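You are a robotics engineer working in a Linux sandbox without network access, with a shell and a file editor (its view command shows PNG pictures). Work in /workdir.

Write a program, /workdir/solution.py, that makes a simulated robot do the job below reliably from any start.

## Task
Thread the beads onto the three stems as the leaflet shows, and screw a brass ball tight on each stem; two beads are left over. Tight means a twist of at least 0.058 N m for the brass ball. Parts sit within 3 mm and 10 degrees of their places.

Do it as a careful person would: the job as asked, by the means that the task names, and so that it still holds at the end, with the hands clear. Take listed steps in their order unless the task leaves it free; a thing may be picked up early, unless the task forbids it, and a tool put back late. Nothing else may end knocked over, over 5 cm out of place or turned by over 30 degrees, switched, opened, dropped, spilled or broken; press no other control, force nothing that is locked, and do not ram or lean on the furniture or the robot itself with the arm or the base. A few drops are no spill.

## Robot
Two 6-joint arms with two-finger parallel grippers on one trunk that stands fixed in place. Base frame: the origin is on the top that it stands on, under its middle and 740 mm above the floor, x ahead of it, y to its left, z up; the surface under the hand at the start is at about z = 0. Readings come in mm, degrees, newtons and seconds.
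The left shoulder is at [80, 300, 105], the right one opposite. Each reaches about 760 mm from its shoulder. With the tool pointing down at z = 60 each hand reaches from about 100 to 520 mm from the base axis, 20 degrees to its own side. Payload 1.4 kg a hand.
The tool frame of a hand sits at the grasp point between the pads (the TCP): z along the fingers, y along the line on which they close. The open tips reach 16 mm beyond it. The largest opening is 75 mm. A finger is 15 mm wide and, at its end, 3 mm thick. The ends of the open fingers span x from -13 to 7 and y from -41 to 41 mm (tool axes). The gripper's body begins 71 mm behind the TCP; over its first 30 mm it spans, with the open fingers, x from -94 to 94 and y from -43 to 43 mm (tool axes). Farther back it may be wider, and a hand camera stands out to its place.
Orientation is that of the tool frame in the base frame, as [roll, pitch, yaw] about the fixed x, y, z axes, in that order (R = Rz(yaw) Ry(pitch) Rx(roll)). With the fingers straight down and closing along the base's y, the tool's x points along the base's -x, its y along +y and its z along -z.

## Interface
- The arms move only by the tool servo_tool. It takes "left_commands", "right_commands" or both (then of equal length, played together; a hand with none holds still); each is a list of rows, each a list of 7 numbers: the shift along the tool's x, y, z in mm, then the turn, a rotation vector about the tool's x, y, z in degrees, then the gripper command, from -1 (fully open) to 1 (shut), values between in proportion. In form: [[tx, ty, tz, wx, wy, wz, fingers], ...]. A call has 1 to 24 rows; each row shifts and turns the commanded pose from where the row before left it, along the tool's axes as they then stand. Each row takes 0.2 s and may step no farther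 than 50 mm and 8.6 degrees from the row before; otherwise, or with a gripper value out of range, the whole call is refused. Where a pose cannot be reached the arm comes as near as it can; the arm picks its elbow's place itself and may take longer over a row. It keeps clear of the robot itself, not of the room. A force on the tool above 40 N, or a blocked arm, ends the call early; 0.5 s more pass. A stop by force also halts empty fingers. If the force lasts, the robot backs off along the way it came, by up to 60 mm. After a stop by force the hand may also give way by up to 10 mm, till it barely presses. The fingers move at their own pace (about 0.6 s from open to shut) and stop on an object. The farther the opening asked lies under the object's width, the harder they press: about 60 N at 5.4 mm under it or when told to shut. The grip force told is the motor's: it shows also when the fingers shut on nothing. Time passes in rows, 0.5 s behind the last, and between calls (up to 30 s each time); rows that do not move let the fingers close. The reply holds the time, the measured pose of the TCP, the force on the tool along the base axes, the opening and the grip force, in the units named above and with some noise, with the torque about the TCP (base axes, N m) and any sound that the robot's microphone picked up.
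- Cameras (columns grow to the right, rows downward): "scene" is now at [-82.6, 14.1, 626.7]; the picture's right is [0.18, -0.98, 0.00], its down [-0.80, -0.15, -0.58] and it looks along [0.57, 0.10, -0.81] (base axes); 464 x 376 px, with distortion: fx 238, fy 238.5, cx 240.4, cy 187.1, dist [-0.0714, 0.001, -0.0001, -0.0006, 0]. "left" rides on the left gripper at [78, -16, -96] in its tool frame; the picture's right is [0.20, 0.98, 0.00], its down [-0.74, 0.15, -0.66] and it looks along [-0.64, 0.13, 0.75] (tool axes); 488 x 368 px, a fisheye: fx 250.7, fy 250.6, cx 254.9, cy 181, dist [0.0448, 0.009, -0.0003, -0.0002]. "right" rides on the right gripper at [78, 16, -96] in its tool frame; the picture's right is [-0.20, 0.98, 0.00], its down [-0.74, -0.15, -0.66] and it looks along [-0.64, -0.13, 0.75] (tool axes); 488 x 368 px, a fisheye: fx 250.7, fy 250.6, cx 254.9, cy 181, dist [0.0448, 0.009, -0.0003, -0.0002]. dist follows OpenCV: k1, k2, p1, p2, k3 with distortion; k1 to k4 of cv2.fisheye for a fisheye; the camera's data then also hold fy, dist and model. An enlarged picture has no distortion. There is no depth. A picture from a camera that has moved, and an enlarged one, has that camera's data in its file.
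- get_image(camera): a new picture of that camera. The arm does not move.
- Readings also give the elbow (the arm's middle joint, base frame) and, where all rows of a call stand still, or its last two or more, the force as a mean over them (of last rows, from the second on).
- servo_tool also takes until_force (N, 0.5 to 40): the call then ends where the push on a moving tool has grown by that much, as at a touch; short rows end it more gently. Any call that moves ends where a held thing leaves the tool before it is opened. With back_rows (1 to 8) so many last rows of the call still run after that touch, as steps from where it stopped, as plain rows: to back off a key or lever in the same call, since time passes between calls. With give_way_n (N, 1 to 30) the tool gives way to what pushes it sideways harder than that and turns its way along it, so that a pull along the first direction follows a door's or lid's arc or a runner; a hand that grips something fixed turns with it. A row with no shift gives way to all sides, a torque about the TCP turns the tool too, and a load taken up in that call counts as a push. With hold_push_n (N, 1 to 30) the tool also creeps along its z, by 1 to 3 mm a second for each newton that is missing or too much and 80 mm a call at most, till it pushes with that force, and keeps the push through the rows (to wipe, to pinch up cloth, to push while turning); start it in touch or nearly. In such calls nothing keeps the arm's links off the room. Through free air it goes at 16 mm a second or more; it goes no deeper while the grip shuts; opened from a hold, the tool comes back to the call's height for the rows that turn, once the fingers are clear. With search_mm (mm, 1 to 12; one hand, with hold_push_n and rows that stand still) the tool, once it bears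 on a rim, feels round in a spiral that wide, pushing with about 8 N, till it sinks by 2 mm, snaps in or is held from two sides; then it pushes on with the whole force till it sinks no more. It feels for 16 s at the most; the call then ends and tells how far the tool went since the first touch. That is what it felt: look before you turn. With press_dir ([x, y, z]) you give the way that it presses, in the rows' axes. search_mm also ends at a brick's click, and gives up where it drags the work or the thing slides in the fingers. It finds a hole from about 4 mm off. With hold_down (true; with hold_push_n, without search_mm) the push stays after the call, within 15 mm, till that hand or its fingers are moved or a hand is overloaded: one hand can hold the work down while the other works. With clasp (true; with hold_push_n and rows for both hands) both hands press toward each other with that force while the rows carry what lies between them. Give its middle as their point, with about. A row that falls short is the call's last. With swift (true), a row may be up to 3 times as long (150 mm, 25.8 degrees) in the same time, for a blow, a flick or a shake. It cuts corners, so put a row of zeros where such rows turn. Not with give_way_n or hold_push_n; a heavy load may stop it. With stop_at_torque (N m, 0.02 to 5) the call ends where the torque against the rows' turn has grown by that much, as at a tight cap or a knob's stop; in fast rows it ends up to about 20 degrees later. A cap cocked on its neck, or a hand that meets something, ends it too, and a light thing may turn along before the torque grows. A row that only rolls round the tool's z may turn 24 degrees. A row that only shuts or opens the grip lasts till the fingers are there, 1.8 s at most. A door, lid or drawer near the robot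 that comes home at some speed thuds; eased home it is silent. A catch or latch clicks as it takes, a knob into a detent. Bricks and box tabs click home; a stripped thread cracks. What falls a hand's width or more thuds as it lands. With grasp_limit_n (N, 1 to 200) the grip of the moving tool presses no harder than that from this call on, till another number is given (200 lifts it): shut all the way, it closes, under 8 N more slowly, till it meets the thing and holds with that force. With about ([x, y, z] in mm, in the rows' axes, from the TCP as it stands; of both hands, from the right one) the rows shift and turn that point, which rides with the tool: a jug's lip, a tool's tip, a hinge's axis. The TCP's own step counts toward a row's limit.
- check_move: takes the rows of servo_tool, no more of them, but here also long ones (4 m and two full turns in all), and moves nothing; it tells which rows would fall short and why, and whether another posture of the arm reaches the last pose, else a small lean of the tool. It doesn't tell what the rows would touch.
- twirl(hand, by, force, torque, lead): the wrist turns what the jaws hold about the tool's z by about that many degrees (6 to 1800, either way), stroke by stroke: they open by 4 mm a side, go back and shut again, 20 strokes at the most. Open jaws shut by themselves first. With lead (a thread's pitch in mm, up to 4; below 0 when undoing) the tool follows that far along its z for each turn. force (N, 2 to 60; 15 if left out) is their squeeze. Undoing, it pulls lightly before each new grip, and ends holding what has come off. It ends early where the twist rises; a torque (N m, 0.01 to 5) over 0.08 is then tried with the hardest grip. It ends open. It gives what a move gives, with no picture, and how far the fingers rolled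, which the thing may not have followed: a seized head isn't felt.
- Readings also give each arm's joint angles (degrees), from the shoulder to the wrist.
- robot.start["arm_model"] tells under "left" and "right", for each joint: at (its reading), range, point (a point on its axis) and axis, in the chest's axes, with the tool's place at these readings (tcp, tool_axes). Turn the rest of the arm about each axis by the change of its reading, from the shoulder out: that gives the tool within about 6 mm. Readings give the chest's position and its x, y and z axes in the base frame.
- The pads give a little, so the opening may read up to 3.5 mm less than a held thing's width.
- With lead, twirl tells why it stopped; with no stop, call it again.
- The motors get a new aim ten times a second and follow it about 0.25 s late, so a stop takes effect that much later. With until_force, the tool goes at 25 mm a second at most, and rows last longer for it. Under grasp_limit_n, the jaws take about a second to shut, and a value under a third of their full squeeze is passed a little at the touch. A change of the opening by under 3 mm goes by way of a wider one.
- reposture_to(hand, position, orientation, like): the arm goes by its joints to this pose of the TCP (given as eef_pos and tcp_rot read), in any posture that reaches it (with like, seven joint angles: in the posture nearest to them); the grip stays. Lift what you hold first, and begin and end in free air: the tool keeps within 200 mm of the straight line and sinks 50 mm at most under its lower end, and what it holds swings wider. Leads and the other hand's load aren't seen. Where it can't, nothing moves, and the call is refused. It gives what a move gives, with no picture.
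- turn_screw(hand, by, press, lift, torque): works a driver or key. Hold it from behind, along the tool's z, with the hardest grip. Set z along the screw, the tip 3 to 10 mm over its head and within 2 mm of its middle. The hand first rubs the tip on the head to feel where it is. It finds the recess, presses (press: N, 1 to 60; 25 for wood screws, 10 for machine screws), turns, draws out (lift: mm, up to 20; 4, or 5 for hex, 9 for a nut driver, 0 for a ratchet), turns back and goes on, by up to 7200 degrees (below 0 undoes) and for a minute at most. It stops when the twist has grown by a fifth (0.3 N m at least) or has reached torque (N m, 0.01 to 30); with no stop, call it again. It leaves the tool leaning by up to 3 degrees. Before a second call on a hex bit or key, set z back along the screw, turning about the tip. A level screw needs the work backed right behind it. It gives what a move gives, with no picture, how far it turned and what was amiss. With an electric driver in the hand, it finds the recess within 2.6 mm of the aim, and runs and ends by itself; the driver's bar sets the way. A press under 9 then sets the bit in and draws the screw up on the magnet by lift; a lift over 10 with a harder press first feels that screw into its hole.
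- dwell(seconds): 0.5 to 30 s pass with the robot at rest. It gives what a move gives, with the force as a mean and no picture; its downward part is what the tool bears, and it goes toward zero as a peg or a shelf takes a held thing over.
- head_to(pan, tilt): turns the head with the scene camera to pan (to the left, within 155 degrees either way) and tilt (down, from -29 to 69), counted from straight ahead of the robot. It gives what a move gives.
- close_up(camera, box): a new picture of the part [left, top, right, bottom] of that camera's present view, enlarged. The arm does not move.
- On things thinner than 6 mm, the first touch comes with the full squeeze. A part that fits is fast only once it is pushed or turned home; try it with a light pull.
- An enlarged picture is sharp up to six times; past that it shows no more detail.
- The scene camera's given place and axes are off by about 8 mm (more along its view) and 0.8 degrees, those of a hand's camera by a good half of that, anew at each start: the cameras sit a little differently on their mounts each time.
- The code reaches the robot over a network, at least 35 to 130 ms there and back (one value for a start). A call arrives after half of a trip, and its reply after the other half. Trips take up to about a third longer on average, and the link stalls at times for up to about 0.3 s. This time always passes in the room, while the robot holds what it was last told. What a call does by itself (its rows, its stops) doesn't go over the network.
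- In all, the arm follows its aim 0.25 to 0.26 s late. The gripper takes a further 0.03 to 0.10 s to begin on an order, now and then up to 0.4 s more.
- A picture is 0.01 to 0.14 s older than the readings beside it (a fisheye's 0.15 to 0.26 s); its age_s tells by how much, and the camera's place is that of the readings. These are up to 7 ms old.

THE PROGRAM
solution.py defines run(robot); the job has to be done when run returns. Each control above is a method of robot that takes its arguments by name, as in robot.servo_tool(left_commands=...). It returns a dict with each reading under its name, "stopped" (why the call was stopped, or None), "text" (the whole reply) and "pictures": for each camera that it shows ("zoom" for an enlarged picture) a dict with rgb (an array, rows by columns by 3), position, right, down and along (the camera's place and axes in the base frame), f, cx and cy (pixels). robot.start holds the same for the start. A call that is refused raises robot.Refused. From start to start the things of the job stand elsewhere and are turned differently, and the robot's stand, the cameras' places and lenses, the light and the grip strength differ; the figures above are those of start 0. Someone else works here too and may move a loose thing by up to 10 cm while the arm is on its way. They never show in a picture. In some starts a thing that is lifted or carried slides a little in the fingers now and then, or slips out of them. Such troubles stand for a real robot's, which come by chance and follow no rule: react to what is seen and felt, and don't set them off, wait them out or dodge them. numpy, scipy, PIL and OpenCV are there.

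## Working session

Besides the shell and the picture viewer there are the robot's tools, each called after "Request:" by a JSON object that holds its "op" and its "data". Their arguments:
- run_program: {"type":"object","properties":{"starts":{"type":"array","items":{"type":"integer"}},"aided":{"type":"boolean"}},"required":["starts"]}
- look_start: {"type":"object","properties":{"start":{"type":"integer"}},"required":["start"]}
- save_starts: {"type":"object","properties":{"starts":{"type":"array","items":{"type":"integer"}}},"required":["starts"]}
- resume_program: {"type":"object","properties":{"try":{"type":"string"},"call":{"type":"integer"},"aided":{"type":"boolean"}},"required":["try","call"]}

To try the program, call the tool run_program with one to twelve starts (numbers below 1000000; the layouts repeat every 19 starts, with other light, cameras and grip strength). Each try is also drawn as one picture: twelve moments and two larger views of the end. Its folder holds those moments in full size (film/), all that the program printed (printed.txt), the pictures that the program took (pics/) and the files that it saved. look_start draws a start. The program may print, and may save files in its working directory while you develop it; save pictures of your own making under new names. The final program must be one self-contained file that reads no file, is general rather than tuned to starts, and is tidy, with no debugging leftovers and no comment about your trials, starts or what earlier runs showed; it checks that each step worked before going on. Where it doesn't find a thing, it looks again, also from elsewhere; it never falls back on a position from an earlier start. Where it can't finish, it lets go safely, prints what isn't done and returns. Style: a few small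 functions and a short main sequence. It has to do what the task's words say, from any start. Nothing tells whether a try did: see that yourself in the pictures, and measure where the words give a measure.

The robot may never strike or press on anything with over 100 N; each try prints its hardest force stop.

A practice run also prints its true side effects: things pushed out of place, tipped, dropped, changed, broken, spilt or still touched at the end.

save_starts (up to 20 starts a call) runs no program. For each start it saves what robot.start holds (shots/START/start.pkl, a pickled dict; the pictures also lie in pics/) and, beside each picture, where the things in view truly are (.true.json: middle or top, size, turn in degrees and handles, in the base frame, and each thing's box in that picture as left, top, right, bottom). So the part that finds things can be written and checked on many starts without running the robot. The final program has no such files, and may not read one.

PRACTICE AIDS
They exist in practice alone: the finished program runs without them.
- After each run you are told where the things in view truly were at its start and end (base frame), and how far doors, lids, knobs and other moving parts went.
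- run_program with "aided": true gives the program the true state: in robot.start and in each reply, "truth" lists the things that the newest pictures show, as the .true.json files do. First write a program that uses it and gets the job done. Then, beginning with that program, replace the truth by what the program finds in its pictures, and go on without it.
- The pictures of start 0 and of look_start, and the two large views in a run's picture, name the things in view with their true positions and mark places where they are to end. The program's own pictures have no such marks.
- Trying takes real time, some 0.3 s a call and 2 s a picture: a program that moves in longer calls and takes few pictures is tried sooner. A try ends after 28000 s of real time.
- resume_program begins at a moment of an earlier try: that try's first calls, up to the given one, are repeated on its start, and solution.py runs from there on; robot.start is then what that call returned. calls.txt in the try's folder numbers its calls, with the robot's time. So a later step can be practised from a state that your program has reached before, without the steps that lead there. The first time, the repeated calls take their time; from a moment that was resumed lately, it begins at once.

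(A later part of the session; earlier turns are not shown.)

```bash
cd /workdir && cat src/c_*.py src/d_*.py
```

```text
# ---------------------------------------------------------------- arms

BAND = np.array([0.36, 0, 0.96, 0.85, 0.68, 0.67])  # degrees by which friction makes each joint trail its aim
BAND_BY_REACH, SAG_BY_REACH = np.array([[0, 1.02, 0, 0, 0, 0], [0, 0.14, 0.18, 0, 0, 0]]) / 300  # the same for each mm of reach
JOINTS = [0, 1, 3, 4, 5, 6]
LEAST_BEND = 25  # degrees; with a straighter elbow the robot falls short and misjudges forces
OFFSETS, PLAY, FOOT, MOUNT_SHIFT, MOUNT_TURN = slice(0, 6), slice(6, 12), slice(12, 15), slice(15, 18), slice(18, 21)
ERROR_SIGMAS = np.r_[[2.0] * 6, [0.15] * 6, 8, 8, 1.5, [4.0] * 3, [0.5] * 3]
ERROR_DRIFT = np.r_[0.05, [0] * 11, 0.3, 0.3, [0] * 7]  # from one look at the base to the next


def leaning(yaw, lean):
    """Tool orientations whose fingers lean from straight down toward the heading yaw, the camera beneath them."""
    return turn(np.multiply.outer(yaw, UP)) @ turn(np.multiply.outer(180 - np.asarray(lean), Y))


class Arm:
    """One arm: its kinematics, the errors of its readings as learnt from its camera, and its moves."""

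    def __init__(self, robot, side):
        self.robot, self.side = robot, side
        model, chest = robot.start["arm_model"][side], np.array(robot.start["chest position"])
        self.zero, self.limits, axes, points = (np.array(model[k], float)[JOINTS] for k in ("at", "range", "axis", "point"))
        self.axes, self.points = unit(axes), points + chest
        self.limits[2, 0] = LEAST_BEND
        self.twists = np.zeros((6, 4, 4))
        self.twists[:, :3, :3] = np.cross(np.eye(3), self.axes[:, None])
        self.twists[:, :3, 3] = np.cross(self.points, self.axes)
        self.tool_at_zero = frame(model["tcp"] + chest, turn(rotvec(np.transpose(model["tool_axes"]))))
        self.read(robot.start)
        self.aim, self.grip, self.held = self.q, -1.0, None
        self.lens = robot.start["pictures"][side]
        self.nominal_mount = inv(self.forward(self.q)) @ camera_pose(self.lens)
        self.errors, self.spread = np.zeros(len(ERROR_SIGMAS)), np.diag(ERROR_SIGMAS ** 2)

    def links(self, q):
        a = np.radians(q - self.zero)[..., None, None]
        steps = np.eye(4) + np.sin(a) * self.twists + (1 - np.cos(a)) * (self.twists @ self.twists)
        return np.stack(list(itertools.accumulate(np.moveaxis(steps, -3, 0), np.matmul)), -3)

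    def forward(self, q):
        return self.links(q)[..., -1, :, :] @ self.tool_at_zero

    def slopes(self, q):
        """The tool's shift in mm and turn in degrees for one degree of each joint."""
        links = self.links(q)
        axes = (links[..., :3, :3] @ self.axes[:, :, None])[..., 0]
        points = (links[..., :3, :3] @ self.points[:, :, None])[..., 0] + links[..., :3, 3]
        arms = (links[..., -1:, :, :] @ self.tool_at_zero)[..., :3, 3] - points
        return np.swapaxes(np.concatenate([np.radians(np.cross(axes, arms)), axes], -1), -1, -2)

    def inverse(self, poses, q, rounds=20):
        """Joints near q for tool poses, and whether they reach them."""
        weights = np.r_[1, 1, 1, 3, 3, 3]
        for _ in range(rounds):
            now, slopes = self.forward(q), self.slopes(q) * weights[:, None]
            miss = weights * np.concatenate([(poses - now)[..., :3, 3], rotvec((poses @ inv(now))[..., :3, :3])], -1)
            across = np.swapaxes(slopes, -1, -2)
            step = np.linalg.solve(across @ slopes + 0.01 * np.eye(6), across @ miss[..., None])[..., 0]
            q = q + step / np.maximum(np.abs(step).max(-1, keepdims=True) / 25, 1)
            if np.abs(miss).max() < 0.01:
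                break
        return q, np.abs(miss).max(-1) < 0.1

    def tool(self, q=None, errors=None):
        """Where the tool truly is, as far as the errors are known."""
        q, errors = self.q if q is None else q, self.errors if errors is None else errors
        return shifted(self.forward(q + errors[OFFSETS] + errors[PLAY]), errors[FOOT])

    def mount(self, errors=None):
        errors = self.errors if errors is None else errors
        return self.nominal_mount @ frame(errors[MOUNT_SHIFT], turn(errors[MOUNT_TURN]))

    def camera(self, errors=None):
        return self.tool(errors=errors) @ self.mount(errors)

    def joints_for(self, poses, near=None):
        """Joint readings at which the tool truly has these poses, and their margin to the joints' limits."""
        offsets = self.errors[OFFSETS] + self.errors[PLAY]
        if near is None:
            way = poses[..., :3, 3] - 100 * poses[..., :3, 2] - self.points[0]
            near = np.array([0, 25, 75, 50, 90, 0]) + np.multiply.outer(np.degrees(np.arctan2(way[..., 1], way[..., 0])) * self.axes[0, 2], np.eye(6)[0])
        q, reached = self.inverse(shifted(poses, -self.errors[FOOT]), near + offsets)
        q = q - offsets
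        return q, np.where(reached, np.minimum(q - self.limits[:, 0], self.limits[:, 1] - q).min(-1), -99)

    def limbs(self):
        """Convex solids around the upper arm, the forearm and the hand."""
        joints = [apply(link, point) for link, point in zip(self.links(self.q), self.points)] + [self.tool()[:3, 3]]
        return [rounded(joints[first:last], radius) for first, last, radius in ((0, 2, 50), (1, 3, 50), (2, 4, 55), (3, 7, 75))]

    def read(self, reply):
        q = np.array(reply[self.side + "_joint angles"])[JOINTS]
        self.q = q + np.linalg.pinv(self.slopes(q)[:3]) @ (reply[self.side + "_eef_pos"] - self.forward(q)[:3, 3])
        self.width, self.force = reply[self.side + "_width"], np.array(reply[self.side + "_ft_force"])
        self.reply = reply  #DEV

    def rows(self, aims):
        """Rows through these joint aims, rounded as the robot takes them, and the commanded pose in which they end."""
        pose, rows = self.forward(self.aim), []
        for goal in self.forward(np.array(aims)):
            step = inv(pose) @ goal
            rows.append([*step[:3, 3].round(1), *rotvec(step[:3, :3]).round(2), self.grip])
            pose = pose @ frame(rows[-1][:3], turn(rows[-1][3:6]))
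        return np.array(rows), pose

    def can_follow(self, waypoints):
        """Whether the robot can go through these joint waypoints without meeting itself."""
        aims = np.linspace([self.aim, *waypoints[:-1]], waypoints, 24 // len(waypoints) + 1, axis=1)[:, 1:].reshape(-1, 6)
        text = self.robot.check_move(**{self.side + "_commands": self.rows(aims)[0].tolist()})["text"]
        if "every row" not in text: print("   check_move", text[:200])  #DEV
        return "fall short" not in text

    def aim_here(self):
        """Make the robot's commanded pose the present one."""
        pose, like = self.forward(self.q), np.insert(self.q, 2, 0).tolist()
        orientation = Rotation.from_matrix(pose[:3, :3]).as_euler("xyz", degrees=True).tolist()
        with contextlib.suppress(self.robot.Refused):
            reply = self.robot.reposture_to(hand=self.side, position=pose[:3, 3].tolist(), orientation=orientation, like=like)
            self.aim = self.q
            self.read(reply)

    def send(self, aims, **options):
        """Play one row for each set of joint aims; returns why the robot stopped early, if it did."""
        rows, end = self.rows(aims)
        for first in range(0, len(rows), 24):
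            reply = self.robot.servo_tool(**{self.side + "_commands": rows[first:first + 24].tolist()}, **options)
            self.read(reply)
            if reply["stopped"]:
                print("   stopped:", reply["stopped"])  #DEV
                self.aim = self.q
                self.aim_here()
                return reply["stopped"]
        self.aim = self.inverse(end, aims[-1])[0]

    def reach(self, tools):
        return norm((tools @ [0, 0, -100, 1])[..., :2] - self.points[0, :2], axis=-1)

    def lead(self, q, way):
        """How far the aims must lie ahead of the joints at q to move them this way (from -1 to 1)."""
        reach = self.reach(self.forward(q))
        return (BAND + reach * BAND_BY_REACH) * way - reach * SAG_BY_REACH

    def creep(self, step):
        """A small step of the joints; a joint that already pulls that way keeps its lead, which is just enough."""
        lag, lead = self.aim - self.q, self.lead(self.q, np.sign(step))
        lead = np.where(lag * np.sign(step) > 0.7 * np.abs(lead), lag, 0.85 * lead)
        return self.send(self.within_steps([np.where(np.abs(step) > 0.05, self.q + step + lead, self.aim)] * 4))

    def follow(self, waypoints, pace=40, rest=1, **options):
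        """Go through joint waypoints at pace mm a row, each joint's aim leading by its friction band."""
        last, aims = self.q, []
        for goal in waypoints:
            fine = self.forward(np.linspace(last, goal, 21))
            steps = inv(fine[:-1]) @ fine[1:]
            rows = 20 * max(norm(steps[:, :3, 3], axis=1).max() / pace, norm(rotvec(steps[:, :3, :3]), axis=1).max() / 7)
            lead = self.lead(goal, np.clip((goal - last) * len(waypoints) / 0.2, -1, 1))
            aims += list(np.linspace(last, goal, int(rows) + 2)[1:] + lead)
            last = goal
        return self.send(self.within_steps(aims + aims[-1:] * rest), **options)

    def within_steps(self, aims):
        """The same aims, with one put between any two that lie too far apart for a row."""
        rows = self.rows(aims)[0]
        parts = np.maximum(norm(rows[:, :3], axis=1) / 48, norm(rows[:, 3:6], axis=1) / 8.3).astype(int) + 1
        return [q for a, b, n in zip([self.aim, *aims], aims, parts) for q in np.linspace(a, b, n + 1)[1:]]

    def set_width(self, width, **options):
        self.grip = float(np.clip(1 - width / 37.5, -1, 1))
        return self.send([self.aim], **options)


# ---------------------------------------------------------------- what the cameras look for

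STEM_TIPS = np.array([[0, 56, 133.5], [0, 0, 146], [0, -56, 116.5]])  # left, middle, right; in the base's frame
BOARD_TOP, BASE_TOP = 12, 36
LEVELS = np.array([BASE_TOP, BOARD_TOP, 0])
SLAB = rounded(grid((-35.1, 35.1), (-87.6, 87.6), (BOARD_TOP + 2.4, BASE_TOP - 2.4)), 2.4)
RODS = [lathe([(1.9, BASE_TOP), (1.9, z - 1.5), (0.6, z)], 16) + [x, y, 0] for x, y, z in STEM_TIPS]


def fingertips(width):
    """The last 26 mm of both fingers, in the tool's frame."""
    corners = [(7, 0.2, 16), (7, 3.1, 16), (-4.2, 0.2, 16), (-4.2, 3.8, 16), (7, 0.2, 0), (-19.3, 0.2, 0),
               (7, 0.7, -10), (7, 7.8, -10), (-28.8, 0.7, -10), (-28.8, 8.5, -10)]
    return [(np.array(corners) + width / 2 * Y) * [1, side, 1] for side in (-1, 1)]


def finger_roots(width):
    corners = np.vstack([grid((9, -32), (-2, 9), [-7]), grid((9, -95), (-2, 30), [-70])])
    return [(corners + width / 2 * Y) * [1, side, 1] for side in (-1, 1)]


def close_up(robot, camera, lens, points):
    """An enlarged picture of points that are given in the camera's frame."""
    pixels = project(lens, points)
    size = lens["rgb"].shape[1::-1]
    low, high = np.clip(pixels.min(0), 0, np.subtract(size, 30)), np.clip(pixels.max(0), 30, size)
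    return robot.close_up(camera=camera, box=[int(v) for v in (*low, *high)])["pictures"]["zoom"]


def hand_picture(arm, points, margin):
    """An enlarged picture of points in the room."""
    return close_up(arm.robot, arm.side, arm.lens, apply(inv(arm.camera()), rounded(points, margin)))


def finger_mask(arm, picture, tips=True):
    solids = finger_roots(arm.width) + (fingertips(arm.width) if tips else [])
    return cv2.dilate(cover(picture, [apply(inv(arm.mount()), s) for s in solids]), np.ones((7, 7)))


def calibrate_mount(arm):
    """Learn how the hand's camera sits on the gripper from the fingertips' outlines."""
    picture = hand_picture(arm, apply(arm.tool(), grid([0], (-arm.width / 2, arm.width / 2), [8])), 14)

    def place(errors, masks):
        poses = [inv(arm.mount(errors))] * 2
        return (poses, [cover(picture, [apply(poses[0], s) for s in finger_roots(arm.width)])] * 2) if masks else poses
    errors, spread, found = track(picture, [(s, darker) for s in fingertips(arm.width)], place, arm.errors, arm.spread, (70, 25, 8, 3, 2))
    show(picture, "mount", found, errors[15:])  #DEV
    if found.min() > 0.5:
        spread[MOUNT_SHIFT, MOUNT_SHIFT] += 0.4 ** 2 * np.eye(3)
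        arm.errors, arm.spread = errors, spread
    return found.min() > 0.5


def calibrate_on_base(arm, base, reaches=(20, 8, 3, 2), hiding=()):
    """Learn the errors of the arm's readings from the outline of the base and its stems."""
    picture = hand_picture(arm, apply(base, np.vstack([SLAB[::84], STEM_TIPS])), 10 + reaches[0] / 2)
    hidden = finger_mask(arm, picture) | cover(picture, [apply(inv(arm.camera()), points) for points in hiding])
    errors, spread = arm.errors.copy(), arm.spread + np.diag(ERROR_DRIFT ** 2)
    errors[PLAY] = spread[PLAY] = spread[:, PLAY] = 0
    spread[PLAY, PLAY] = np.diag(ERROR_SIGMAS[PLAY] ** 2)

    def place(errors, masks):
        poses = [inv(arm.camera(errors)) @ base] * 4
        return (poses, [hidden] * 4) if masks else poses
    errors, spread, found = track(picture, [(SLAB, darker)] + [(rod, differs) for rod in RODS], place, errors, spread, reaches)
    show(picture, "base", found, arm.tool(errors=errors)[:3, 3] - arm.tool()[:3, 3])  #DEV
    fits = found[0] > (0.45 if (found[1:] > 0.6).any() else 0.7) and not (found[1:] < 0.25).any()
    if fits:
        arm.errors, arm.spread = errors, spread
    return fits
SHOWN = []  #DEV
def show(picture, tag, *values):  #DEV
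    import os; os.makedirs("fits", exist_ok=True); im = picture["rgb"][..., ::-1].copy()  #DEV
    for u, g in zip(*DEBUG): cv2.circle(im, tuple(np.round(u * 16).astype(int)), 12, (0, 255, 0) if g else (0, 0, 255), -1, cv2.LINE_AA, 4)  #DEV
    DEBUG.clear(); SHOWN.append(tag); cv2.imwrite(f"fits/{len(SHOWN):03d}_{tag.replace(' ', '_')}.jpg", im); print("   fit", len(SHOWN), tag, *values)  #DEV
```

```bash
cd /workdir && cat src/e_*.py src/f_*.py
```

```text
# ---------------------------------------------------------------- beads and balls

def bulge(radius, height, face, n=11):
    """Profile of a bead whose side is an ellipse's arc that ends in two flat faces of radius face."""
    reach = np.degrees(np.arccos(face / radius))
    return arc(radius, height / 2 / np.sin(np.radians(reach)), -reach, reach, n)


FACES = {"disc": 8.9, "round": 5.75, "barrel": 6.2, "double-cone": 5.5}  # radii of the flat ends
SOLIDS = {  # convex solids about the point to grip, z along the hole
    "disc": [lathe(bulge(12.3, 10.9, FACES["disc"]))],
    "round": [lathe(bulge(10.3, 17.4, FACES["round"], 15))],
    "barrel": [lathe(bulge(7.95, 24.9, FACES["barrel"], 7))],
    "double-cone": [lathe([(FACES["double-cone"], -9.4), (10.9, -2.6), (10.9, 2.6), (FACES["double-cone"], 9.4)])],
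    "cube": [rounded(grid(*[(-6.7, 6.7)] * 3), 1.2)],
    "ball": [lathe(arc(8.9, 8.9, n=19)), lathe([(6.8, -15.9), (6.8, -8.8)])],
}
POINTS = {shape: np.vstack(solids) for shape, solids in SOLIDS.items()}
BOTTOM, TOP = ({shape: side * (side * points[:, 2]).max() for shape, points in POINTS.items()} for side in (-1, 1))
WIDTHS = {shape: 2 * points[:, 0].max() for shape, points in POINTS.items()}
THREADED = {"disc": 12, "round": 14, "barrel": 16, "double-cone": 14, "cube": 14, "ball": 4}  # mm of stem inside a part when it is let go
RINGS = {shape: [] if shape == "ball" else [(lathe([(2.6, top - 1)]), darker), (lathe([(3.6, top)]), differs)]
         + ([(lathe([(FACES[shape], top)]), differs)] if shape in FACES else []) for shape, top in TOP.items()}
BALL = ("brass", "ball")
STACKS = [  # the leaflet's beads for the left, middle and right stem, from the bottom up
    [("orange", "disc"), ("teal", "round"), ("yellow", "barrel"), ("white", "round"), ("red", "double-cone")],
    [("blue", "barrel"), ("white", "cube"), ("red", "round"), ("teal", "barrel"), ("yellow", "double-cone")],
    [("teal", "disc"), ("blue", "cube"), ("yellow", "round"), ("white", "disc"), ("orange", "round")],
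]
KIT = sum(STACKS, []) + [BALL] * 3 + [("teal", "double-cone"), ("red", "barrel")]


def may_look(kind, colour):
    """Whether a part may show this colour; brass mirrors yellow or orange."""
    return kind[0] == colour or kind == BALL and colour in ("yellow", "orange")


class Thing:
    def __init__(self, kind, pose, score=0):
        self.kind, self.shape, self.pose, self.score = kind, kind[1], pose, score

    @property
    def centre(self):
        return self.pose[:3, 3]

    def extent(self, way):
        return (POINTS[self.shape] @ self.pose[:3, :3].T @ way).max()

    def settle(self):
        """Rest a thing that was seen nearly level on the nearest surface; returns how far above it it was seen."""
        up = self.pose[2, :3]
        leanings = np.abs(up) if self.shape == "cube" else np.r_[norm(up[:2]), norm(up[:2]), abs(up[2]) + (self.shape == "ball")]
        self.pose = self.pose @ frame(rotation=swing(up * (leanings > 0.2), up))
        rise = min(self.centre[2] - self.extent(-UP) - LEVELS, key=abs)
        self.pose = shifted(self.pose, -rise * UP)
        return rise


def resting_turns(shape):
    """Orientations in which a thing may lie, the upright ones first."""
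    if shape == "cube":
        return np.array([turn(yaw * UP) @ turn(90 * side) for side in (0 * X, X, Y) for yaw in range(0, 90, 6)])
    tilts = (83,) if shape == "ball" else range(15, 91, 15)
    return np.array([np.eye(3)] + [turn(yaw * UP) @ turn(tilt * Y) for tilt in tilts for yaw in np.arange(0, 360, 12 / np.sin(np.radians(tilt)))])


RESTING = {shape: resting_turns(shape) for shape in SOLIDS}


def in_line(eye, place, height):
    """The point at a height that is in line with a place as seen from eye."""
    return eye + (place - eye) * (height - eye[2]) / (place - eye)[..., 2:]


def resting_poses(shape, eye, place, level):
    """Poses in which a thing may rest on a level, in line with a place as seen from eye."""
    return frame(in_line(eye, place, level - (POINTS[shape] @ RESTING[shape][:, 2].T).min(0)[:, None]), RESTING[shape])


def colour_masks(picture, scale):
    """For each colour, the pixels that show it; scale is in pixels a mm."""
    red, green, blue = np.moveaxis(log_colours(picture, max(0.7, 0.2 * scale)), -1, 0)
    u, v = red - green, blue - green
    around = cv2.medianBlur(np.ascontiguousarray(picture["rgb"][..., 2]), min(int(55 * scale), 254) | 1)
    warm = u > 0.42 - 0.1 * np.minimum(v + 0.5, 0)
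    return {"blue": v > 0.28, "teal": (u < -0.2) & (v <= 0.28), "red": warm & (v > -0.45 * u), "orange": warm & (v <= -0.45 * u),
            "yellow": ~warm & (v < -0.6), "white": (blue > np.log(around + 12.0) + 0.2) & (np.hypot(u, v + 0.05) < 0.27)}


def patches(mask, scale):
    """Middles of the bead-sized patches in a mask."""
    mask = cv2.morphologyEx(np.uint8(mask), cv2.MORPH_CLOSE, np.ones((int(1.5 * scale) | 1,) * 2))
    cv2.drawContours(mask, cv2.findContours(mask, cv2.RETR_EXTERNAL, cv2.CHAIN_APPROX_NONE)[0], -1, 1, -1)
    depth = cv2.distanceTransform(np.pad(mask, 1), cv2.DIST_L2, 5)[1:-1, 1:-1]
    while depth.max() > 4 * scale:
        middle = np.array(np.unravel_index(depth.argmax(), depth.shape)[::-1], float)
        cv2.circle(depth, middle.astype(int), int(depth.max() + 9 * scale), 0, -1)
        yield middle


def ray(picture, pixels):
    """Directions, in the camera's frame and of unit depth, of an enlarged picture's pixels."""
    pixels = np.asarray(pixels, float)
    return np.concatenate([(pixels - [picture["cx"], picture["cy"]]) / picture["f"], np.ones_like(pixels[..., :1])], -1)


def on_plane(picture, camera, pixels, height):
    return in_line(camera[:3, 3], apply(camera, ray(picture, pixels)), height)


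def features(shape, pose):
    """The outlines that a thing shows in this pose in the camera's frame: its silhouette and the rings of its near face."""
    facing = -pose[:3, 2] @ unit(pose[:3, 3])
    rings = [(ring * [1, 1, np.sign(facing)], step) for ring, step in RINGS[shape] if abs(facing) > 0.2]
    return [(solid, differs) for solid in SOLIDS[shape]] + rings


def masks_for(picture, shape, pose, hidden, count):
    """What hides each outline; the ball's collar also lies behind its sphere."""
    return [hidden, hidden | cover(picture, [apply(pose, SOLIDS[shape][0])])] if shape == "ball" else [hidden] * count


def edge_maps(picture, blur):
    """For each of twelve directions, how clear an edge lies across it at each pixel, from 0 to 1."""
    slopes = np.stack(np.gradient(log_colours(picture, blur), axis=(1, 0)), -1)
    strength = np.moveaxis(norm(slopes @ np.float32(arc(1, 1, 0, 165, 12).T), axis=2), -1, 0) * blur
    shading = np.array([cv2.GaussianBlur(s, (0, 0), 3 * blur) for s in strength])
    strength = np.maximum(strength - np.maximum(np.roll(strength, 6, axis=0), shading), 0)
    return strength / (strength + 0.015)


def slide(picture, maps, hidden, shape, pose, spread):
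    """Slide a thing's outlines over the edge maps as the spread of its place allows; returns the best pose and its score in mm of edge."""
    scale, reach = picture["f"] / pose[2, 3], maps.shape[-1] // 2
    solids = features(shape, pose)
    masks = masks_for(picture, shape, pose, hidden, len(solids))
    lines = [outline(picture, points, pose, mask, scale / (1 + (step is darker))) for (points, step), mask in zip(solids, masks)]
    pixels, normals = (np.vstack([line[k] for line in lines]) for k in (1, 2))
    direction = np.round(np.degrees(np.arctan2(normals[:, 1], normals[:, 0])) / 15).astype(int) % 12
    slopes = scale * np.c_[np.eye(2), -pose[:2, 3] / pose[2, 3]]
    steps = np.indices(maps.shape[-2:]).reshape(2, -1)[::-1] - reach
    pulls = inv(slopes @ spread[:3, :3] @ slopes.T) @ steps
    scores = maps[(direction, *np.round(pixels).astype(int).T[::-1])].sum(0).ravel() - 0.15 * len(pixels) - (steps * pulls).sum(0) / 2
    return shifted(pose, spread[:3, :3] @ slopes.T @ pulls[:, scores.argmax()]), scores.max()


def refine(picture, hidden, shape, pose, spread):
    """Fit a thing's pose in the camera's frame to the picture's edges, which glossy rims shift alike over long stretches."""
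    solids = features(shape, pose)

    def place(state, masks):
        now = frame(pose[:3, 3] + state[:3], turn(state[3:]) @ pose[:3, :3])
        return ([now] * len(solids), masks_for(picture, shape, now, hidden, len(solids))) if masks else [now] * len(solids)
    return place(track(picture, solids, place, np.zeros(6), spread / 50, (4, 3, 2), 4)[0], False)[0]


def recognise(picture, camera, hidden, guesses, sigmas):
    """What the thing in a picture may be, likeliest first.

    guesses holds for each kind the poses that it may roughly have, the expected one first;
    sigmas tells how far it may lie from the best of them, in mm along and in degrees about each axis.
    """
    axes = np.kron(np.eye(2), camera[:3, :3].T)
    spread = axes * np.square(sigmas) @ axes.T
    scale = picture["f"] / (inv(camera) @ next(iter(guesses.values()))[0])[2, 3]
    reach = int(6 * scale)
    maps = np.pad(edge_maps(picture, max(0.7, 0.2 * scale)), [(0, 0), (reach, reach), (reach, reach)])
    maps = np.lib.stride_tricks.sliding_window_view(maps, (2 * reach + 1,) * 2, axis=(1, 2))
    things = []
    for kind, poses in guesses.items():
        tried = [slide(picture, maps, hidden, kind[1], pose, spread) for pose in inv(camera) @ poses]
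        fits = []
        for pose, _ in tried[:1] + sorted(tried[1:], key=lambda t: -t[1])[:4]:
            pose = refine(picture, hidden, kind[1], slide(picture, maps, hidden, kind[1], pose, spread)[0], spread)
            score = slide(picture, maps[..., reach:reach + 1, reach:reach + 1], hidden, kind[1], pose, spread)[1]
            fits.append(Thing(kind, camera @ pose, score + 4 * (abs((camera @ pose)[:3, 2] @ poses[0, :3, 2]) > 0.98)))
        things.append(max(fits, key=lambda thing: thing.score))
    return sorted(things, key=lambda thing: -thing.score)


# ---------------------------------------------------------------- the table as a whole

BASE_HALF, BOARD_HALF, BOARD_MIDDLE = np.array([37.5, 90]), np.array([130, 290]), 35 * X  # in the base's frame
PEGS = np.vstack([grid((-60, -7, 46), (-245, -190, -135, 135, 190, 245), [0]), grid([99], (-135, 135), [0])])
LEAFLET_LEAN = 28
ON_TABLE = (10, 10, 6, 20, 20, 20)  # mm and degrees by which a loose thing may differ from a guess at its pose
FAINT, CLEAR = 12, 20  # scores that a thing must reach in the scene camera's and in a hand camera's picture
PLAN_SCALE, PLAN_HEIGHT, PLAN_CORNER, PLAN_SIZE = 2, 18, np.array([590, 540]), (2160, 1080)


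def plan_view(pictures, camera):
    """Enlarged pictures from one camera pose, joined as if that camera looked straight down; also what they miss."""
    cy, cx = PLAN_SCALE * (PLAN_CORNER - camera[:2, 3])
    plan = {"position": camera[:3, 3], "right": -Y, "down": -X, "along": -UP, "cx": cx, "cy": cy,
            "f": PLAN_SCALE * (camera[2, 3] - PLAN_HEIGHT), "rgb": np.zeros((*PLAN_SIZE[::-1], 3), np.uint8)}
    ways = ray(plan, np.moveaxis(np.indices(PLAN_SIZE[::-1])[::-1], 0, -1)) @ (inv(camera) @ camera_pose(plan))[:3, :3].T
    missed = np.ones(PLAN_SIZE[::-1], np.uint8)
    for picture in pictures:
        pixels = project(picture, 1000 * ways)
        inside = ((pixels > 0) & (pixels < np.array(picture["rgb"].shape[1::-1]) - 1)).all(-1) & (missed > 0)
        plan["rgb"][inside], missed[inside] = sample(picture["rgb"], pixels)[inside], 0
    return plan, missed


def dark_block(plan):
    """The middle of the darkest patch of the base's size in the plan."""
    light = cv2.blur(log_colours(plan).mean(-1), (PLAN_SCALE * 180, PLAN_SCALE * 85))
    return min(grid(range(200, 440, 3), range(-250, 250, 3), [0]), key=lambda at: light[tuple(np.int32(PLAN_SCALE * (PLAN_CORNER - at[:2])))])


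def fit_base(picture, camera, middle, hidden):
    """The base's pose, and the camera's pose corrected so that the base stands level on the table; None if it isn't there."""
    def base(state):
        return frame(middle * [1, 1, 0] + state[:3], turn(state[3:]))

    def place(state, masks):
        poses = [inv(camera) @ base(state)] * 4
        return (poses, [hidden] * 4) if masks else poses
    solids = [(SLAB, darker)] + [(rod, differs) for rod in RODS]
    state, _, found = track(picture, solids, place, np.zeros(6), np.diag([10, 10, 7, 0.8, 0.8, 8]) ** 2, (50, 20, 8, 3, 2))
    show(picture, "scene base", found, state)  #DEV
    level = base(state * [1, 1, 0, 0, 0, 1])
    return (level, level @ inv(base(state)) @ camera) if found[0] > 0.6 else None


def leaflet_foot(plan, base):
    """The frame at the middle of the leaflet's lower edge, x pointing behind it."""
    places = on_plane(plan, camera_pose(plan), np.moveaxis(np.indices(PLAN_SIZE[::-1])[::-1], 0, -1), 0)
    local, colours = apply(inv(base), places), log_colours(plan)
    neutral = (colours[..., 2] - colours[..., 0] > -0.25) & (local[..., 0] > 180) & (np.abs(local[..., 1]) < 330) & plan["rgb"].any(-1)
    neutral = cv2.morphologyEx(np.uint8(neutral), cv2.MORPH_OPEN, np.ones((3, 40 * PLAN_SCALE)))
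    columns = np.flatnonzero(neutral.any(0))
    if len(columns) < 200 * PLAN_SCALE:
        return base @ frame(200 * X)
    edge = places[len(neutral) - 1 - neutral[::-1, columns].argmax(0), columns]
    dx, dy, x, y = cv2.fitLine(np.float32(edge[:, :2]), cv2.DIST_L1, 0, 0.01, 0.01).ravel()
    edge = edge[np.abs((edge - [x, y, 0]) @ [dy, -dx, 0]) < 4]
    return frame(edge.mean(0) * [1, 1, 0], turn(np.degrees(np.arctan(-dx / dy)) * UP))


def cropped(picture, mask, middle, half):
    left, top = np.maximum(np.int32(middle) - half, 0)
    part = np.s_[top:top + 2 * half, left:left + 2 * half]
    return {**picture, "rgb": picture["rgb"][part], "cx": picture["cx"] - left, "cy": picture["cy"] - top}, mask[part]


def prism(pose, half=(0, 0), radius=0, top=0):
    return inv(pose), np.array(half), radius, top


OWN_BODY = [prism(frame(), radius=55, top=700)] + [prism(frame([60, y, 0]), *size) for y in (-300, 300) for size in (((0, 0), 22, 150), ((36, 100), 3, 8))]


class Table:
    """What stands where: the base and its stacks, the board, the leaflet and the loose things."""

    def __init__(self):
        self.base = self.board = frame(300 * X)  # only to keep clear of, until they have been seen
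        self.leaflet, self.eye = frame(500 * X), None
        self.stacks = [[], [], []]
        self.sightings = []  # for each loose thing, what it may be, likeliest first

    def surface(self, place):
        """The height of what a thing at this place stands on."""
        if (np.abs(apply(inv(self.base), place)[:2]) < BASE_HALF).all():
            return BASE_TOP
        return BOARD_TOP * (np.abs(apply(inv(self.board), place)[:2] - BOARD_MIDDLE[:2]) < BOARD_HALF).all()

    def levels(self, eye, place, margin):
        """The levels on which a thing may rest that is in line with a place as seen from eye."""
        for level in LEVELS:
            around = [self.surface(point) for point in in_line(eye, place, level + 12) + lathe([(margin, 0)], 8)]
            if max(around) >= level:
                yield level
            if min(around) >= level:
                return

    def parts_left(self):
        left = KIT.copy()
        for thing in sum(self.stacks, []):
            left.remove(thing.kind)
        return left

    def guesses(self, colour, eye, places, margin):
        """For each part that may show this colour, the poses in which it may rest in line with one of these places."""
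        kinds = [kind for kind in self.parts_left() if may_look(kind, colour)] or [(colour, "round")]
        rests = [(place, level) for place in places for level in self.levels(eye, place, margin)]
        return {kind: np.vstack([resting_poses(kind[1], eye, *rest) for rest in rests]) for kind in kinds}

    def tip(self, stem):
        return apply(self.base, STEM_TIPS[stem])

    def stack_top(self, stem):
        return BASE_TOP + sum(TOP[thing.shape] - BOTTOM[thing.shape] for thing in self.stacks[stem])

    def next_place(self, stem, shape):
        """Where the next part for a stem belongs, in the base's frame."""
        return np.array([*STEM_TIPS[stem, :2], self.stack_top(stem) - BOTTOM[shape]])

    def threaded(self):
        return [apply(self.base @ thing.pose, POINTS[thing.shape]) for stack in self.stacks for thing in stack]

    def clearance(self, points, but=None):
        """How far points lie from the nearest obstacle, up to 25 mm; but is a loose thing or a stem's number to leave out."""
        prisms = [*OWN_BODY, prism(self.board @ frame(BOARD_MIDDLE), BOARD_HALF, 0.5, BOARD_TOP), prism(self.base, BASE_HALF, 3, BASE_TOP),
                  prism(self.leaflet @ frame(rotation=turn(LEAFLET_LEAN * Y)) @ frame(100 * X), (100, 225), 4, 320)]
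        prisms += [prism(self.board @ frame(place), radius=4, top=BOARD_TOP + 9) for place in PEGS]
        prisms += [prism(self.base @ frame(STEM_TIPS[stem] * [1, 1, 0]), radius=15, top=max(STEM_TIPS[stem, 2], self.stack_top(stem)) + 2)
                   for stem in range(3) if stem != but]
        prisms += [prism(frame(s[0].centre), radius=15, top=s[0].extent(UP) + 2) for s in self.sightings if but not in s]
        room = np.minimum(points[..., 2], 25)
        x, y, z = np.moveaxis(points, -1, 0).copy()
        for inverse, half, radius, top in prisms:
            near = np.abs(inverse[1, 0] * x + inverse[1, 1] * y + inverse[1, 3]) < half[1] + radius + 25
            near &= inverse[2, 0] * x + inverse[2, 1] * y + inverse[2, 2] * z + inverse[2, 3] < top + 25
            local = apply(inverse, points[near])
            beside = np.abs(local[:, :2]) - half
            beside = norm(np.maximum(beside, 0), axis=1) + np.minimum(beside.max(1), 0) - radius
            room[near] = np.minimum(room[near], np.maximum(beside, local[:, 2] - top))
        return room

    def note_things(self, plan, hidden):
        """Replace what is known of the loose things by what a plan shows, wherever it shows the table."""
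        camera = camera_pose(plan)
        leaflet = apply(self.leaflet, grid((0, 300), (-240, 240), [0]))
        plate = apply(self.base, grid([-38], (-30, 30), (16, 32)))
        hidden = hidden | cover(plan, [apply(inv(camera), points) for points in (leaflet, plate, *self.threaded())])
        unclear = cv2.dilate(hidden, np.ones((12 * PLAN_SCALE,) * 2))
        self.sightings = [s for s in self.sightings if sample(unclear, project(plan, apply(inv(camera), [[s[0].centre]]))).any()]
        for colour, mask in colour_masks(plan, PLAN_SCALE).items():
            for middle in patches(mask & (hidden == 0), PLAN_SCALE):
                guesses = self.guesses(colour, camera[:3, 3], [on_plane(plan, camera, middle, PLAN_HEIGHT)], 3)
                picture, mask = cropped(plan, hidden, middle, 35 * PLAN_SCALE)
                self.add(recognise(picture, camera, mask, guesses, ON_TABLE))

    def loose(self, kind):
        """The loose things of a kind, by the likeliest match of all sightings to the parts that are left."""
        left = self.parts_left()
        options = [[next((t for t in s if t.kind == k), None) for s in self.sightings] for k in left]
        scores = np.array([[thing.score if thing else 0 for thing in row] for row in options])
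        return [options[i][j] for i, j in zip(*linear_sum_assignment(-scores)) if left[i] == kind and scores[i, j] > FAINT]

    def forget(self, thing):
        self.sightings = [s for s in self.sightings if thing not in s]

    def add(self, things):
        """Note a sighting; of two at one place the clearer one stays."""
        for thing in things:
            thing.settle()
        rivals = [s for s in self.sightings if norm((s[0].centre - things[0].centre)[:2]) < 13]
        if things[0].score > max([FAINT] + [s[0].score for s in rivals]):
            self.sightings = [s for s in self.sightings if s not in rivals] + [things]
```

```bash
cd /workdir && cat src/g_*.py src/h_*.py
```

```text
# ---------------------------------------------------------------- planning

PAD_MIDDLE = np.array([0, 0, 9.0])  # in the tool's frame
PAD_POINTS = grid(np.arange(-7.5, 9, 1.5), [0], np.arange(9, 18, 1.3))
PAD_MARGINS = (PAD_POINTS @ [[-1, 0, 0.73], [0, 0, 0], [0, -1, -0.73]] + [7, 16, 14.7]).min(1)  # to the pad's nearest edge
LEANS, YAWS = np.arange(-40, 41, 5), np.arange(-180, 180, 10)
SQUEEZE, GAP = 15, 8  # N of grip; mm between a stem's tip and the part that waits above it
STROKE = 120  # degrees by which the hand turns a ball between two grips
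SIGHT = unit(np.array([-0.29, 0, 1]))  # the middle of what a hand's camera sees beside the fingers, in the tool's frame
Way = namedtuple("Way", "cost arm tool width")


def hand_points(width):
    """Points on the hand in the tool's frame, and the room that each should keep."""
    fingers = [(x, side * (width / 2 + y), z) for z in (16, 11, 5, -2, -10, -20, -32, -45, -58) for side in (-1, 1)
               for x in np.linspace(7, z - 20.2, int((27 - z) / 14) + 2) for y in (0, np.interp(z, (-70, -10, 16), (30, 8.5, 3.5)))]
    points = np.vstack([fingers, grid(np.linspace(-94, 94, 11), np.linspace(-43, 43, 5), (-71, -101)), grid((-20, 20), (-64, 64), (-71, -85)),
                        lathe([(32, z) for z in range(-110, -240, -25)], 8) - 44 * X])
    return points, np.interp(points[:, 2], (-30, 16), (6, 1.2))


def room_for(table, tools, width, but=None):
    """By how many mm the hand clears the obstacles at these tool poses, beyond the room that it should keep."""
    points, room = hand_points(width)
    return (table.clearance(apply(tools, points), but) - room).min(-1)


def reach_cost(arm, *poses):
    """A cost that grows as any of these tool poses brings a joint near its limit."""
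    q, margin = arm.joints_for(poses[0])
    for pose in poses[1:]:
        margin = np.minimum(margin, arm.joints_for(pose, q)[1])
    return np.where(margin > 3, 12 / np.maximum(margin, 3) + (arm.reach(poses[0]) / 350) ** 3, np.inf)


def way_cost(arm, tools):
    """A cost that grows with the way from where the tool is now."""
    steps = inv(arm.tool()) @ tools
    return norm(steps[..., :3, 3], axis=-1) / 400 + norm(rotvec(steps[..., :3, :3]), axis=-1) / 200


def approach(tools):
    """Tool poses from which the hand looks at a thing and comes down on it."""
    return frame(tools[..., :3, 3] - 15 * tools[..., :3, 2] + 35 * UP, tools[..., :3, :3])


def grasp_turns(thing):
    """Tool orientations whose fingers close across a thing's hole."""
    axes = thing.pose[:3, :3]
    lead = axes[:, 0] if abs(axes[2, 2]) > 0.99 else axes[:, 2]
    turns = leaning(*grid(YAWS + np.degrees(np.arctan2(lead[1], lead[0])), LEANS).T)
    along = np.abs(turns[:, :, 1] @ axes)
    across = along[:, 2] < (0.55 if thing.shape in ("round", "ball") else 0.15)
    return turns[across & ((along.max(1) > 0.99) | (thing.shape != "cube"))]


def grasp_for(arm, table, thing, rotation):
    """The best place of the pads and opening of the fingers for taking a thing in this orientation."""
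    usable = PAD_MARGINS > (-1.6 if thing.shape == "cube" else 2.3)
    tools = frame(thing.centre - PAD_POINTS[usable] @ rotation.T, rotation)
    costs = 0.15 * (7 - PAD_MARGINS[usable]) ** 2
    for spare, penalty in ((14, 0), (6, 4)):
        width = WIDTHS[thing.shape] + spare
        room = np.minimum(room_for(table, tools, width, thing), room_for(table, tools, WIDTHS[thing.shape], thing))
        best = np.argmin(costs + 1e3 * (room < 0))
        if min(room[best], room_for(table, approach(tools[best]), width, thing)) >= 0:
            return Way(costs[best] + penalty, arm, tools[best], width)


def upright(shape, grip):
    """The tool's pose about a thing that it holds (grip: the thing in the tool's frame), the thing standing on end."""
    if shape != "ball" and grip[2, 2] > 0:
        grip = grip @ frame(rotation=turn(180 * X))
    yaw = yaw_of(inv(grip))
    return frame(rotation=turn(((yaw + 45) % 90 - 45 - yaw if shape == "cube" else -yaw) * UP)) @ inv(grip)


def lean_of(tool):
    return np.degrees(np.arctan2(-tool[2, 0], -tool[2, 2]))


def yaw_of(tool):
    return np.degrees(np.arctan2(-tool[0, 1], tool[1, 1]))


def over_stem(arm, table, shape, grip, stem):
    """Tool poses, one for each yaw, that stand a held part on a stem's tip, and a cost for each."""
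    tools = frame(table.tip(stem) - BOTTOM[shape] * UP, table.base[:3, :3] @ turn(YAWS[:, None] * UP)) @ upright(shape, grip)
    lowest = shifted(tools, -THREADED[shape] * UP)
    room = room_for(table, lowest, WIDTHS[shape] + 12, stem)
    costs = reach_cost(arm, lowest, shifted(tools, 40 * UP)) + np.where((room > 3) & (2 < lean_of(tools[0]) < 52), 3 / (1 + np.abs(room)), np.inf)
    endwise = np.abs(tools[:, :3, 1] @ table.base[:3, 0])  # the camera sees the base best from its long side
    return tools, costs + 3 * endwise ** 4 + 3 * (shape == "cube") * (YAWS % 90 != 0)


def around_ball(table, stem, yaws):
    """Tool poses that have the ball on a stem between the pads."""
    turns = leaning(yaws, 25)
    return frame(table.tip(stem) + 10 * UP - turns @ PAD_MIDDLE, turns)


def best_stroke(arms, table, stem):
    """The arm that turns the ball on a stem best, and the yaw at which its strokes end."""
    tools = around_ball(table, stem, YAWS)
    room = room_for(table, tools, WIDTHS["ball"] + 12, stem)
    costs = np.array([reach_cost(arm, tools) + np.where(room > 2, 3 / (1 + np.abs(room)), np.inf) + way_cost(arm, tools).min() for arm in arms])
    costs = np.lib.stride_tricks.sliding_window_view(costs, STROKE // 10 + 1, axis=1).max(-1)
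    side, first = np.unravel_index(costs.argmin(), costs.shape)
    return arms[side], YAWS[first]


def viewpoints(arms, table, place, distance, slant):
    """Arms and tool poses from which a hand's camera sees a place at about this slant, each from a new side."""
    turns, options = leaning(*grid(YAWS[::2], LEANS[::2]).T), []
    for arm in arms:
        tools = frame(place - turns @ (arm.mount()[:3, 3] + distance * SIGHT), turns)
        sights = place - np.arange(30, 130, 10)[:, None] * (turns @ SIGHT)[:, None]
        free = (room_for(table, tools, 75) > 12) & (table.clearance(sights + 25 * UP).min(1) > 3)
        costs = reach_cost(arm, tools) + way_cost(arm, tools) + np.abs(angle(turns @ SIGHT, -UP) - slant) / 10
        options += zip(costs[free & (costs < np.inf)], itertools.repeat(arm), tools[free & (costs < np.inf)])
    while options:
        _, arm, tool = min(options, key=lambda option: option[0])
        options = [option for option in options if angle(option[2][:3, :3] @ SIGHT, tool[:3, :3] @ SIGHT) > 25]
        yield arm, tool


def free_spot(arm, table):
    """A level place with nothing around it where the arm can lean its hand either way."""
    spots = np.array([(x, y, table.surface([x, y, 0])) for x in range(130, 440, 15) for y in range(-390, 391, 15)], float)
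    rings = spots[:, None] + lathe([(radius, 3) for radius in (8, 16, 24, 32)], 16)
    free = (table.clearance(rings) > 2.4).all(1) & (table.clearance(rings - 6 * UP) < 0).all(1)
    crowding = -table.clearance(spots[:, None] + lathe([(60, 25), (90, 40), (120, 40)], 16)).mean(1)
    costs = np.abs(norm((spots - arm.points[0])[:, :2], axis=1) - 240) + 0.1 * norm(spots - table.base[:3, 3], axis=1) + 20 * crowding
    return spots[np.argmin(costs + 1e4 * ~free)]


def landing_tilts(shape):
    """Tilts at which a part may be set down, as the list goes on less well: to stand on end, to lie, anyhow."""
    steady = 0.6 * np.degrees(np.arctan(FACES.get(shape, 7) / -BOTTOM[shape]))
    return [np.array([0, -steady, steady]), np.array([-90, 90, -80, 80]), np.arange(-170, 180, 20)]


def on_spot(arm, table, shape, grip, spot, tilts):
    """Tool poses that set a held part down at these tilts, and a cost for each; if it is to lie, its foot should point at the arm."""
    poses = frame(rotation=turn(np.outer(tilts, Y))) @ upright(shape, grip)
    heights = 1 - apply(poses @ grip, POINTS[shape])[..., 2].min(1)
    tools = frame(spot + heights[:, None] * UP, turn(YAWS[:, None] * UP)[:, None]) @ poses
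    outward = (tools @ grip)[..., :3, 2] @ unit((spot - arm.points[0]) * [1, 1, 0])
    costs = 2 * (tilts % 90 != 0) + 30 * (np.abs(tilts) > 45) * (1 - (outward if shape == "ball" else np.abs(outward)))
    costs = np.where(room_for(table, tools, WIDTHS[shape] + 10) > 0, costs + reach_cost(arm, tools, approach(tools)), np.inf)
    return tools.reshape(-1, 4, 4), costs.ravel()


def ways(arms, table, thing, placings, leans):
    """The ways to take a thing for which placings(arm, grip) offers a pose, roughly the best first."""
    turns = grasp_turns(thing)
    tools = frame(thing.centre - turns @ PAD_MIDDLE, turns)
    lean = np.array([lean_of(upright(thing.shape, inv(tool) @ thing.pose)) for tool in tools])
    costs = np.where((lean >= leans[0]) & (lean <= leans[1]), np.abs(lean - 24) / 12 + 6 * np.abs(turns[:, :, 1] @ thing.pose[:3, 2]), np.inf)
    options = [option for arm in arms for option in zip(costs + reach_cost(arm, tools, approach(tools)) + way_cost(arm, tools),
                                                        itertools.repeat(arm), turns) if option[0] < np.inf]
    known, found = {}, []
    for cost, arm, rotation in sorted(options, key=lambda option: option[0]):
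        key = arm, *np.round(thing.pose[:3, 2] @ rotation * 15)
        way = known.get(key, 0) < np.inf and grasp_for(arm, table, thing, rotation)
        if way and key not in known:
            known[key] = placings(arm, inv(way.tool) @ thing.pose)[1].min()
        if way and known[key] < np.inf:
            found.append(way._replace(cost=way.cost + cost + known[key]))
        if len(found) == 25:
            yield from sorted(found, key=lambda way: way.cost)
            found = []
    yield from sorted(found, key=lambda way: way.cost)


def plans(arms, table, thing, stem):
    """Ways to take a thing: those that lead to its stem first, then those that only lay it better."""
    yield from ways(arms, table, thing, lambda arm, grip: over_stem(arm, table, thing.shape, grip, stem), (8, 46))
    spots = {arm: free_spot(arm, table) for arm in arms}
    for tilts in landing_tilts(thing.shape)[:2]:
        yield from ways(arms, table, thing, lambda arm, grip: on_spot(arm, table, thing.shape, grip, spots[arm], tilts), (-90, 90))


def route(arm, table, goal):
    """Joint waypoints to goal, over the lowest raised poses that keep the hand and what it holds clear."""
    points = np.vstack([hand_points(arm.width)[0], PAD_MIDDLE + lathe(arc(16, 16, n=5), 8)])

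    def raised(q, height):
        tool = arm.tool(q)
        return np.clip(arm.joints_for(shifted(tool, max(height - tool[2, 3], 0) * UP), q)[0], *(arm.limits + [3, -3]).T)

    def room(a, b):
        return table.clearance(apply(arm.tool(np.linspace(a, b, 40)), points)).min()
    options = []
    for height in (0, 80, 120, 160, 190, 220, 260, 300):
        first, second = raised(arm.q, height), raised(goal, height)
        options.append((min(room(first, second), 14) + min(room(arm.q, first), 0) + min(room(second, goal), 0), [first, second, goal]))
        if options[-1][0] >= 14:
            break
    return max(options, key=lambda option: round(option[0]))[1]


# ---------------------------------------------------------------- moves

SHOULDER = np.eye(6)[1]


class Setback(Exception):
    """A step that didn't work."""


def move(arm, waypoints, pace=40, rest=6):
    stopped = arm.follow(waypoints, pace, rest)
    if stopped:
        raise Setback(stopped)
    if norm((arm.forward(arm.q) - arm.forward(waypoints[-1]))[:3, 3]) > (12 if rest else 35):
        arm.aim_here()
        raise Setback("the arm fell short of its aim")


def travel(arm, table, tool):
    """Go to a tool pose, around the obstacles."""
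    goal, margin = arm.joints_for(tool)
    if margin < 0:
        raise Setback("a pose is out of reach")
    arm.aim_here()
    way = route(arm, table, goal)
    for before, q, after in zip([arm.q, *way], way, way[1:]):
        if min(norm(q - before), norm(after - q)) > 1:
            move(arm, [q], rest=0)
    move(arm, [goal])


def straight(arm, tool, pace=12):
    """Go to a tool pose along a straight line."""
    start = arm.tool()
    shares = np.linspace(0, 1, int(norm((tool - start)[:3, 3]) / pace) + 2)[1:, None]
    poses = frame(start[:3, 3] + shares * (tool - start)[:3, 3], turn(shares * rotvec(tool[:3, :3] @ start[:3, :3].T)) @ start[:3, :3])
    q, margins = arm.joints_for(poses, arm.q)
    if margins.min() < -20:
        raise Setback("a pose is out of reach")
    move(arm, np.clip(q, *arm.limits.T), pace + 1)


def nudge(arm, point, goal, tolerance):
    """Bring a point of the tool to goal, mostly by the wrist, which moves most finely; returns whether it got there."""
    ease = np.array([0.02, 0.01, 0.03, 1, 1, 0])
    for _ in range(5):
        miss = (goal - apply(arm.tool(), point)) / tolerance
        print("   nudge", miss * tolerance)  #DEV
        if norm(miss) < 1:
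            return True
        slopes = jacobian(lambda q: apply(arm.tool(q), point) / tolerance, arm.q)
        stopped = arm.creep(ease * (slopes.T @ np.linalg.solve(slopes * ease @ slopes.T + 0.02 * np.eye(3), miss)))
        if stopped:
            raise Setback(stopped)
    return norm((goal - apply(arm.tool(), point)) / tolerance) < 2


def lower(arm, point, height):
    """Lower a point of the tool by the shoulder alone, which keeps it in line, until it is there or something bears it."""
    def step():
        return (height - apply(arm.tool(), point)[2]) / arm.slopes(arm.q)[2, 1] * SHOULDER
    stopped = arm.follow([arm.q + step()], pace=4, rest=3)
    for _ in range(2):
        print("   lowered", apply(arm.tool(), point)[2] - height, (arm.aim - arm.q - arm.lead(arm.q, 1))[1])  #DEV
        if not stopped and step()[1] > 0.2 and (arm.aim - arm.q - arm.lead(arm.q, 1))[1] < 0.8:
            stopped = arm.creep(step())
    if stopped:
        raise Setback(stopped)


def swivel(arm, table, stem, yaw, **options):
    """Swing the hand about the ball on a stem to this yaw; returns whether the twist rose on the way."""
    yaws = np.linspace(yaw_of(arm.tool()), yaw, int(abs(yaw - yaw_of(arm.tool())) / 6.8) + 2)[1:]
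    stopped = arm.follow(arm.joints_for(around_ball(table, stem, yaws), arm.q)[0], **options)
    if stopped and "torque" not in stopped:
        raise Setback(stopped)
    return bool(stopped)


def park(arm, table):
    """Stand aside, out of the other arm's way and of the scene camera's view."""
    side = np.sign(arm.points[0, 1])
    tool = frame([195, 534 * side, 220], leaning(60 * side, 20))
    if norm((arm.tool() - tool)[:3, 3]) > 30:
        travel(arm, table, tool)


def make_way(arms, arm, table):
    park(arms[arm is arms[0]], table)


def can_reach(arm, table, *tools):
    """Whether the arm can go through these tool poses without meeting the robot itself."""
    first, *others = arm.joints_for(np.array(tools))[0]
    return arm.can_follow([*route(arm, table, first), *others])


def shut_on(arm, shape, squeeze=SQUEEZE):
    """Close the fingers gently and check that a thing of this shape's width is between them."""
    before = arm.width
    arm.set_width(0, grasp_limit_n=squeeze)
    print("   shut", shape, arm.width, arm.reply[arm.side + "_grip_force"])  #DEV
    if not -4.3 < arm.width - WIDTHS[shape] < 2.2:
        arm.set_width(before)
        raise Setback(f"the fingers didn't close on the {shape}")
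```

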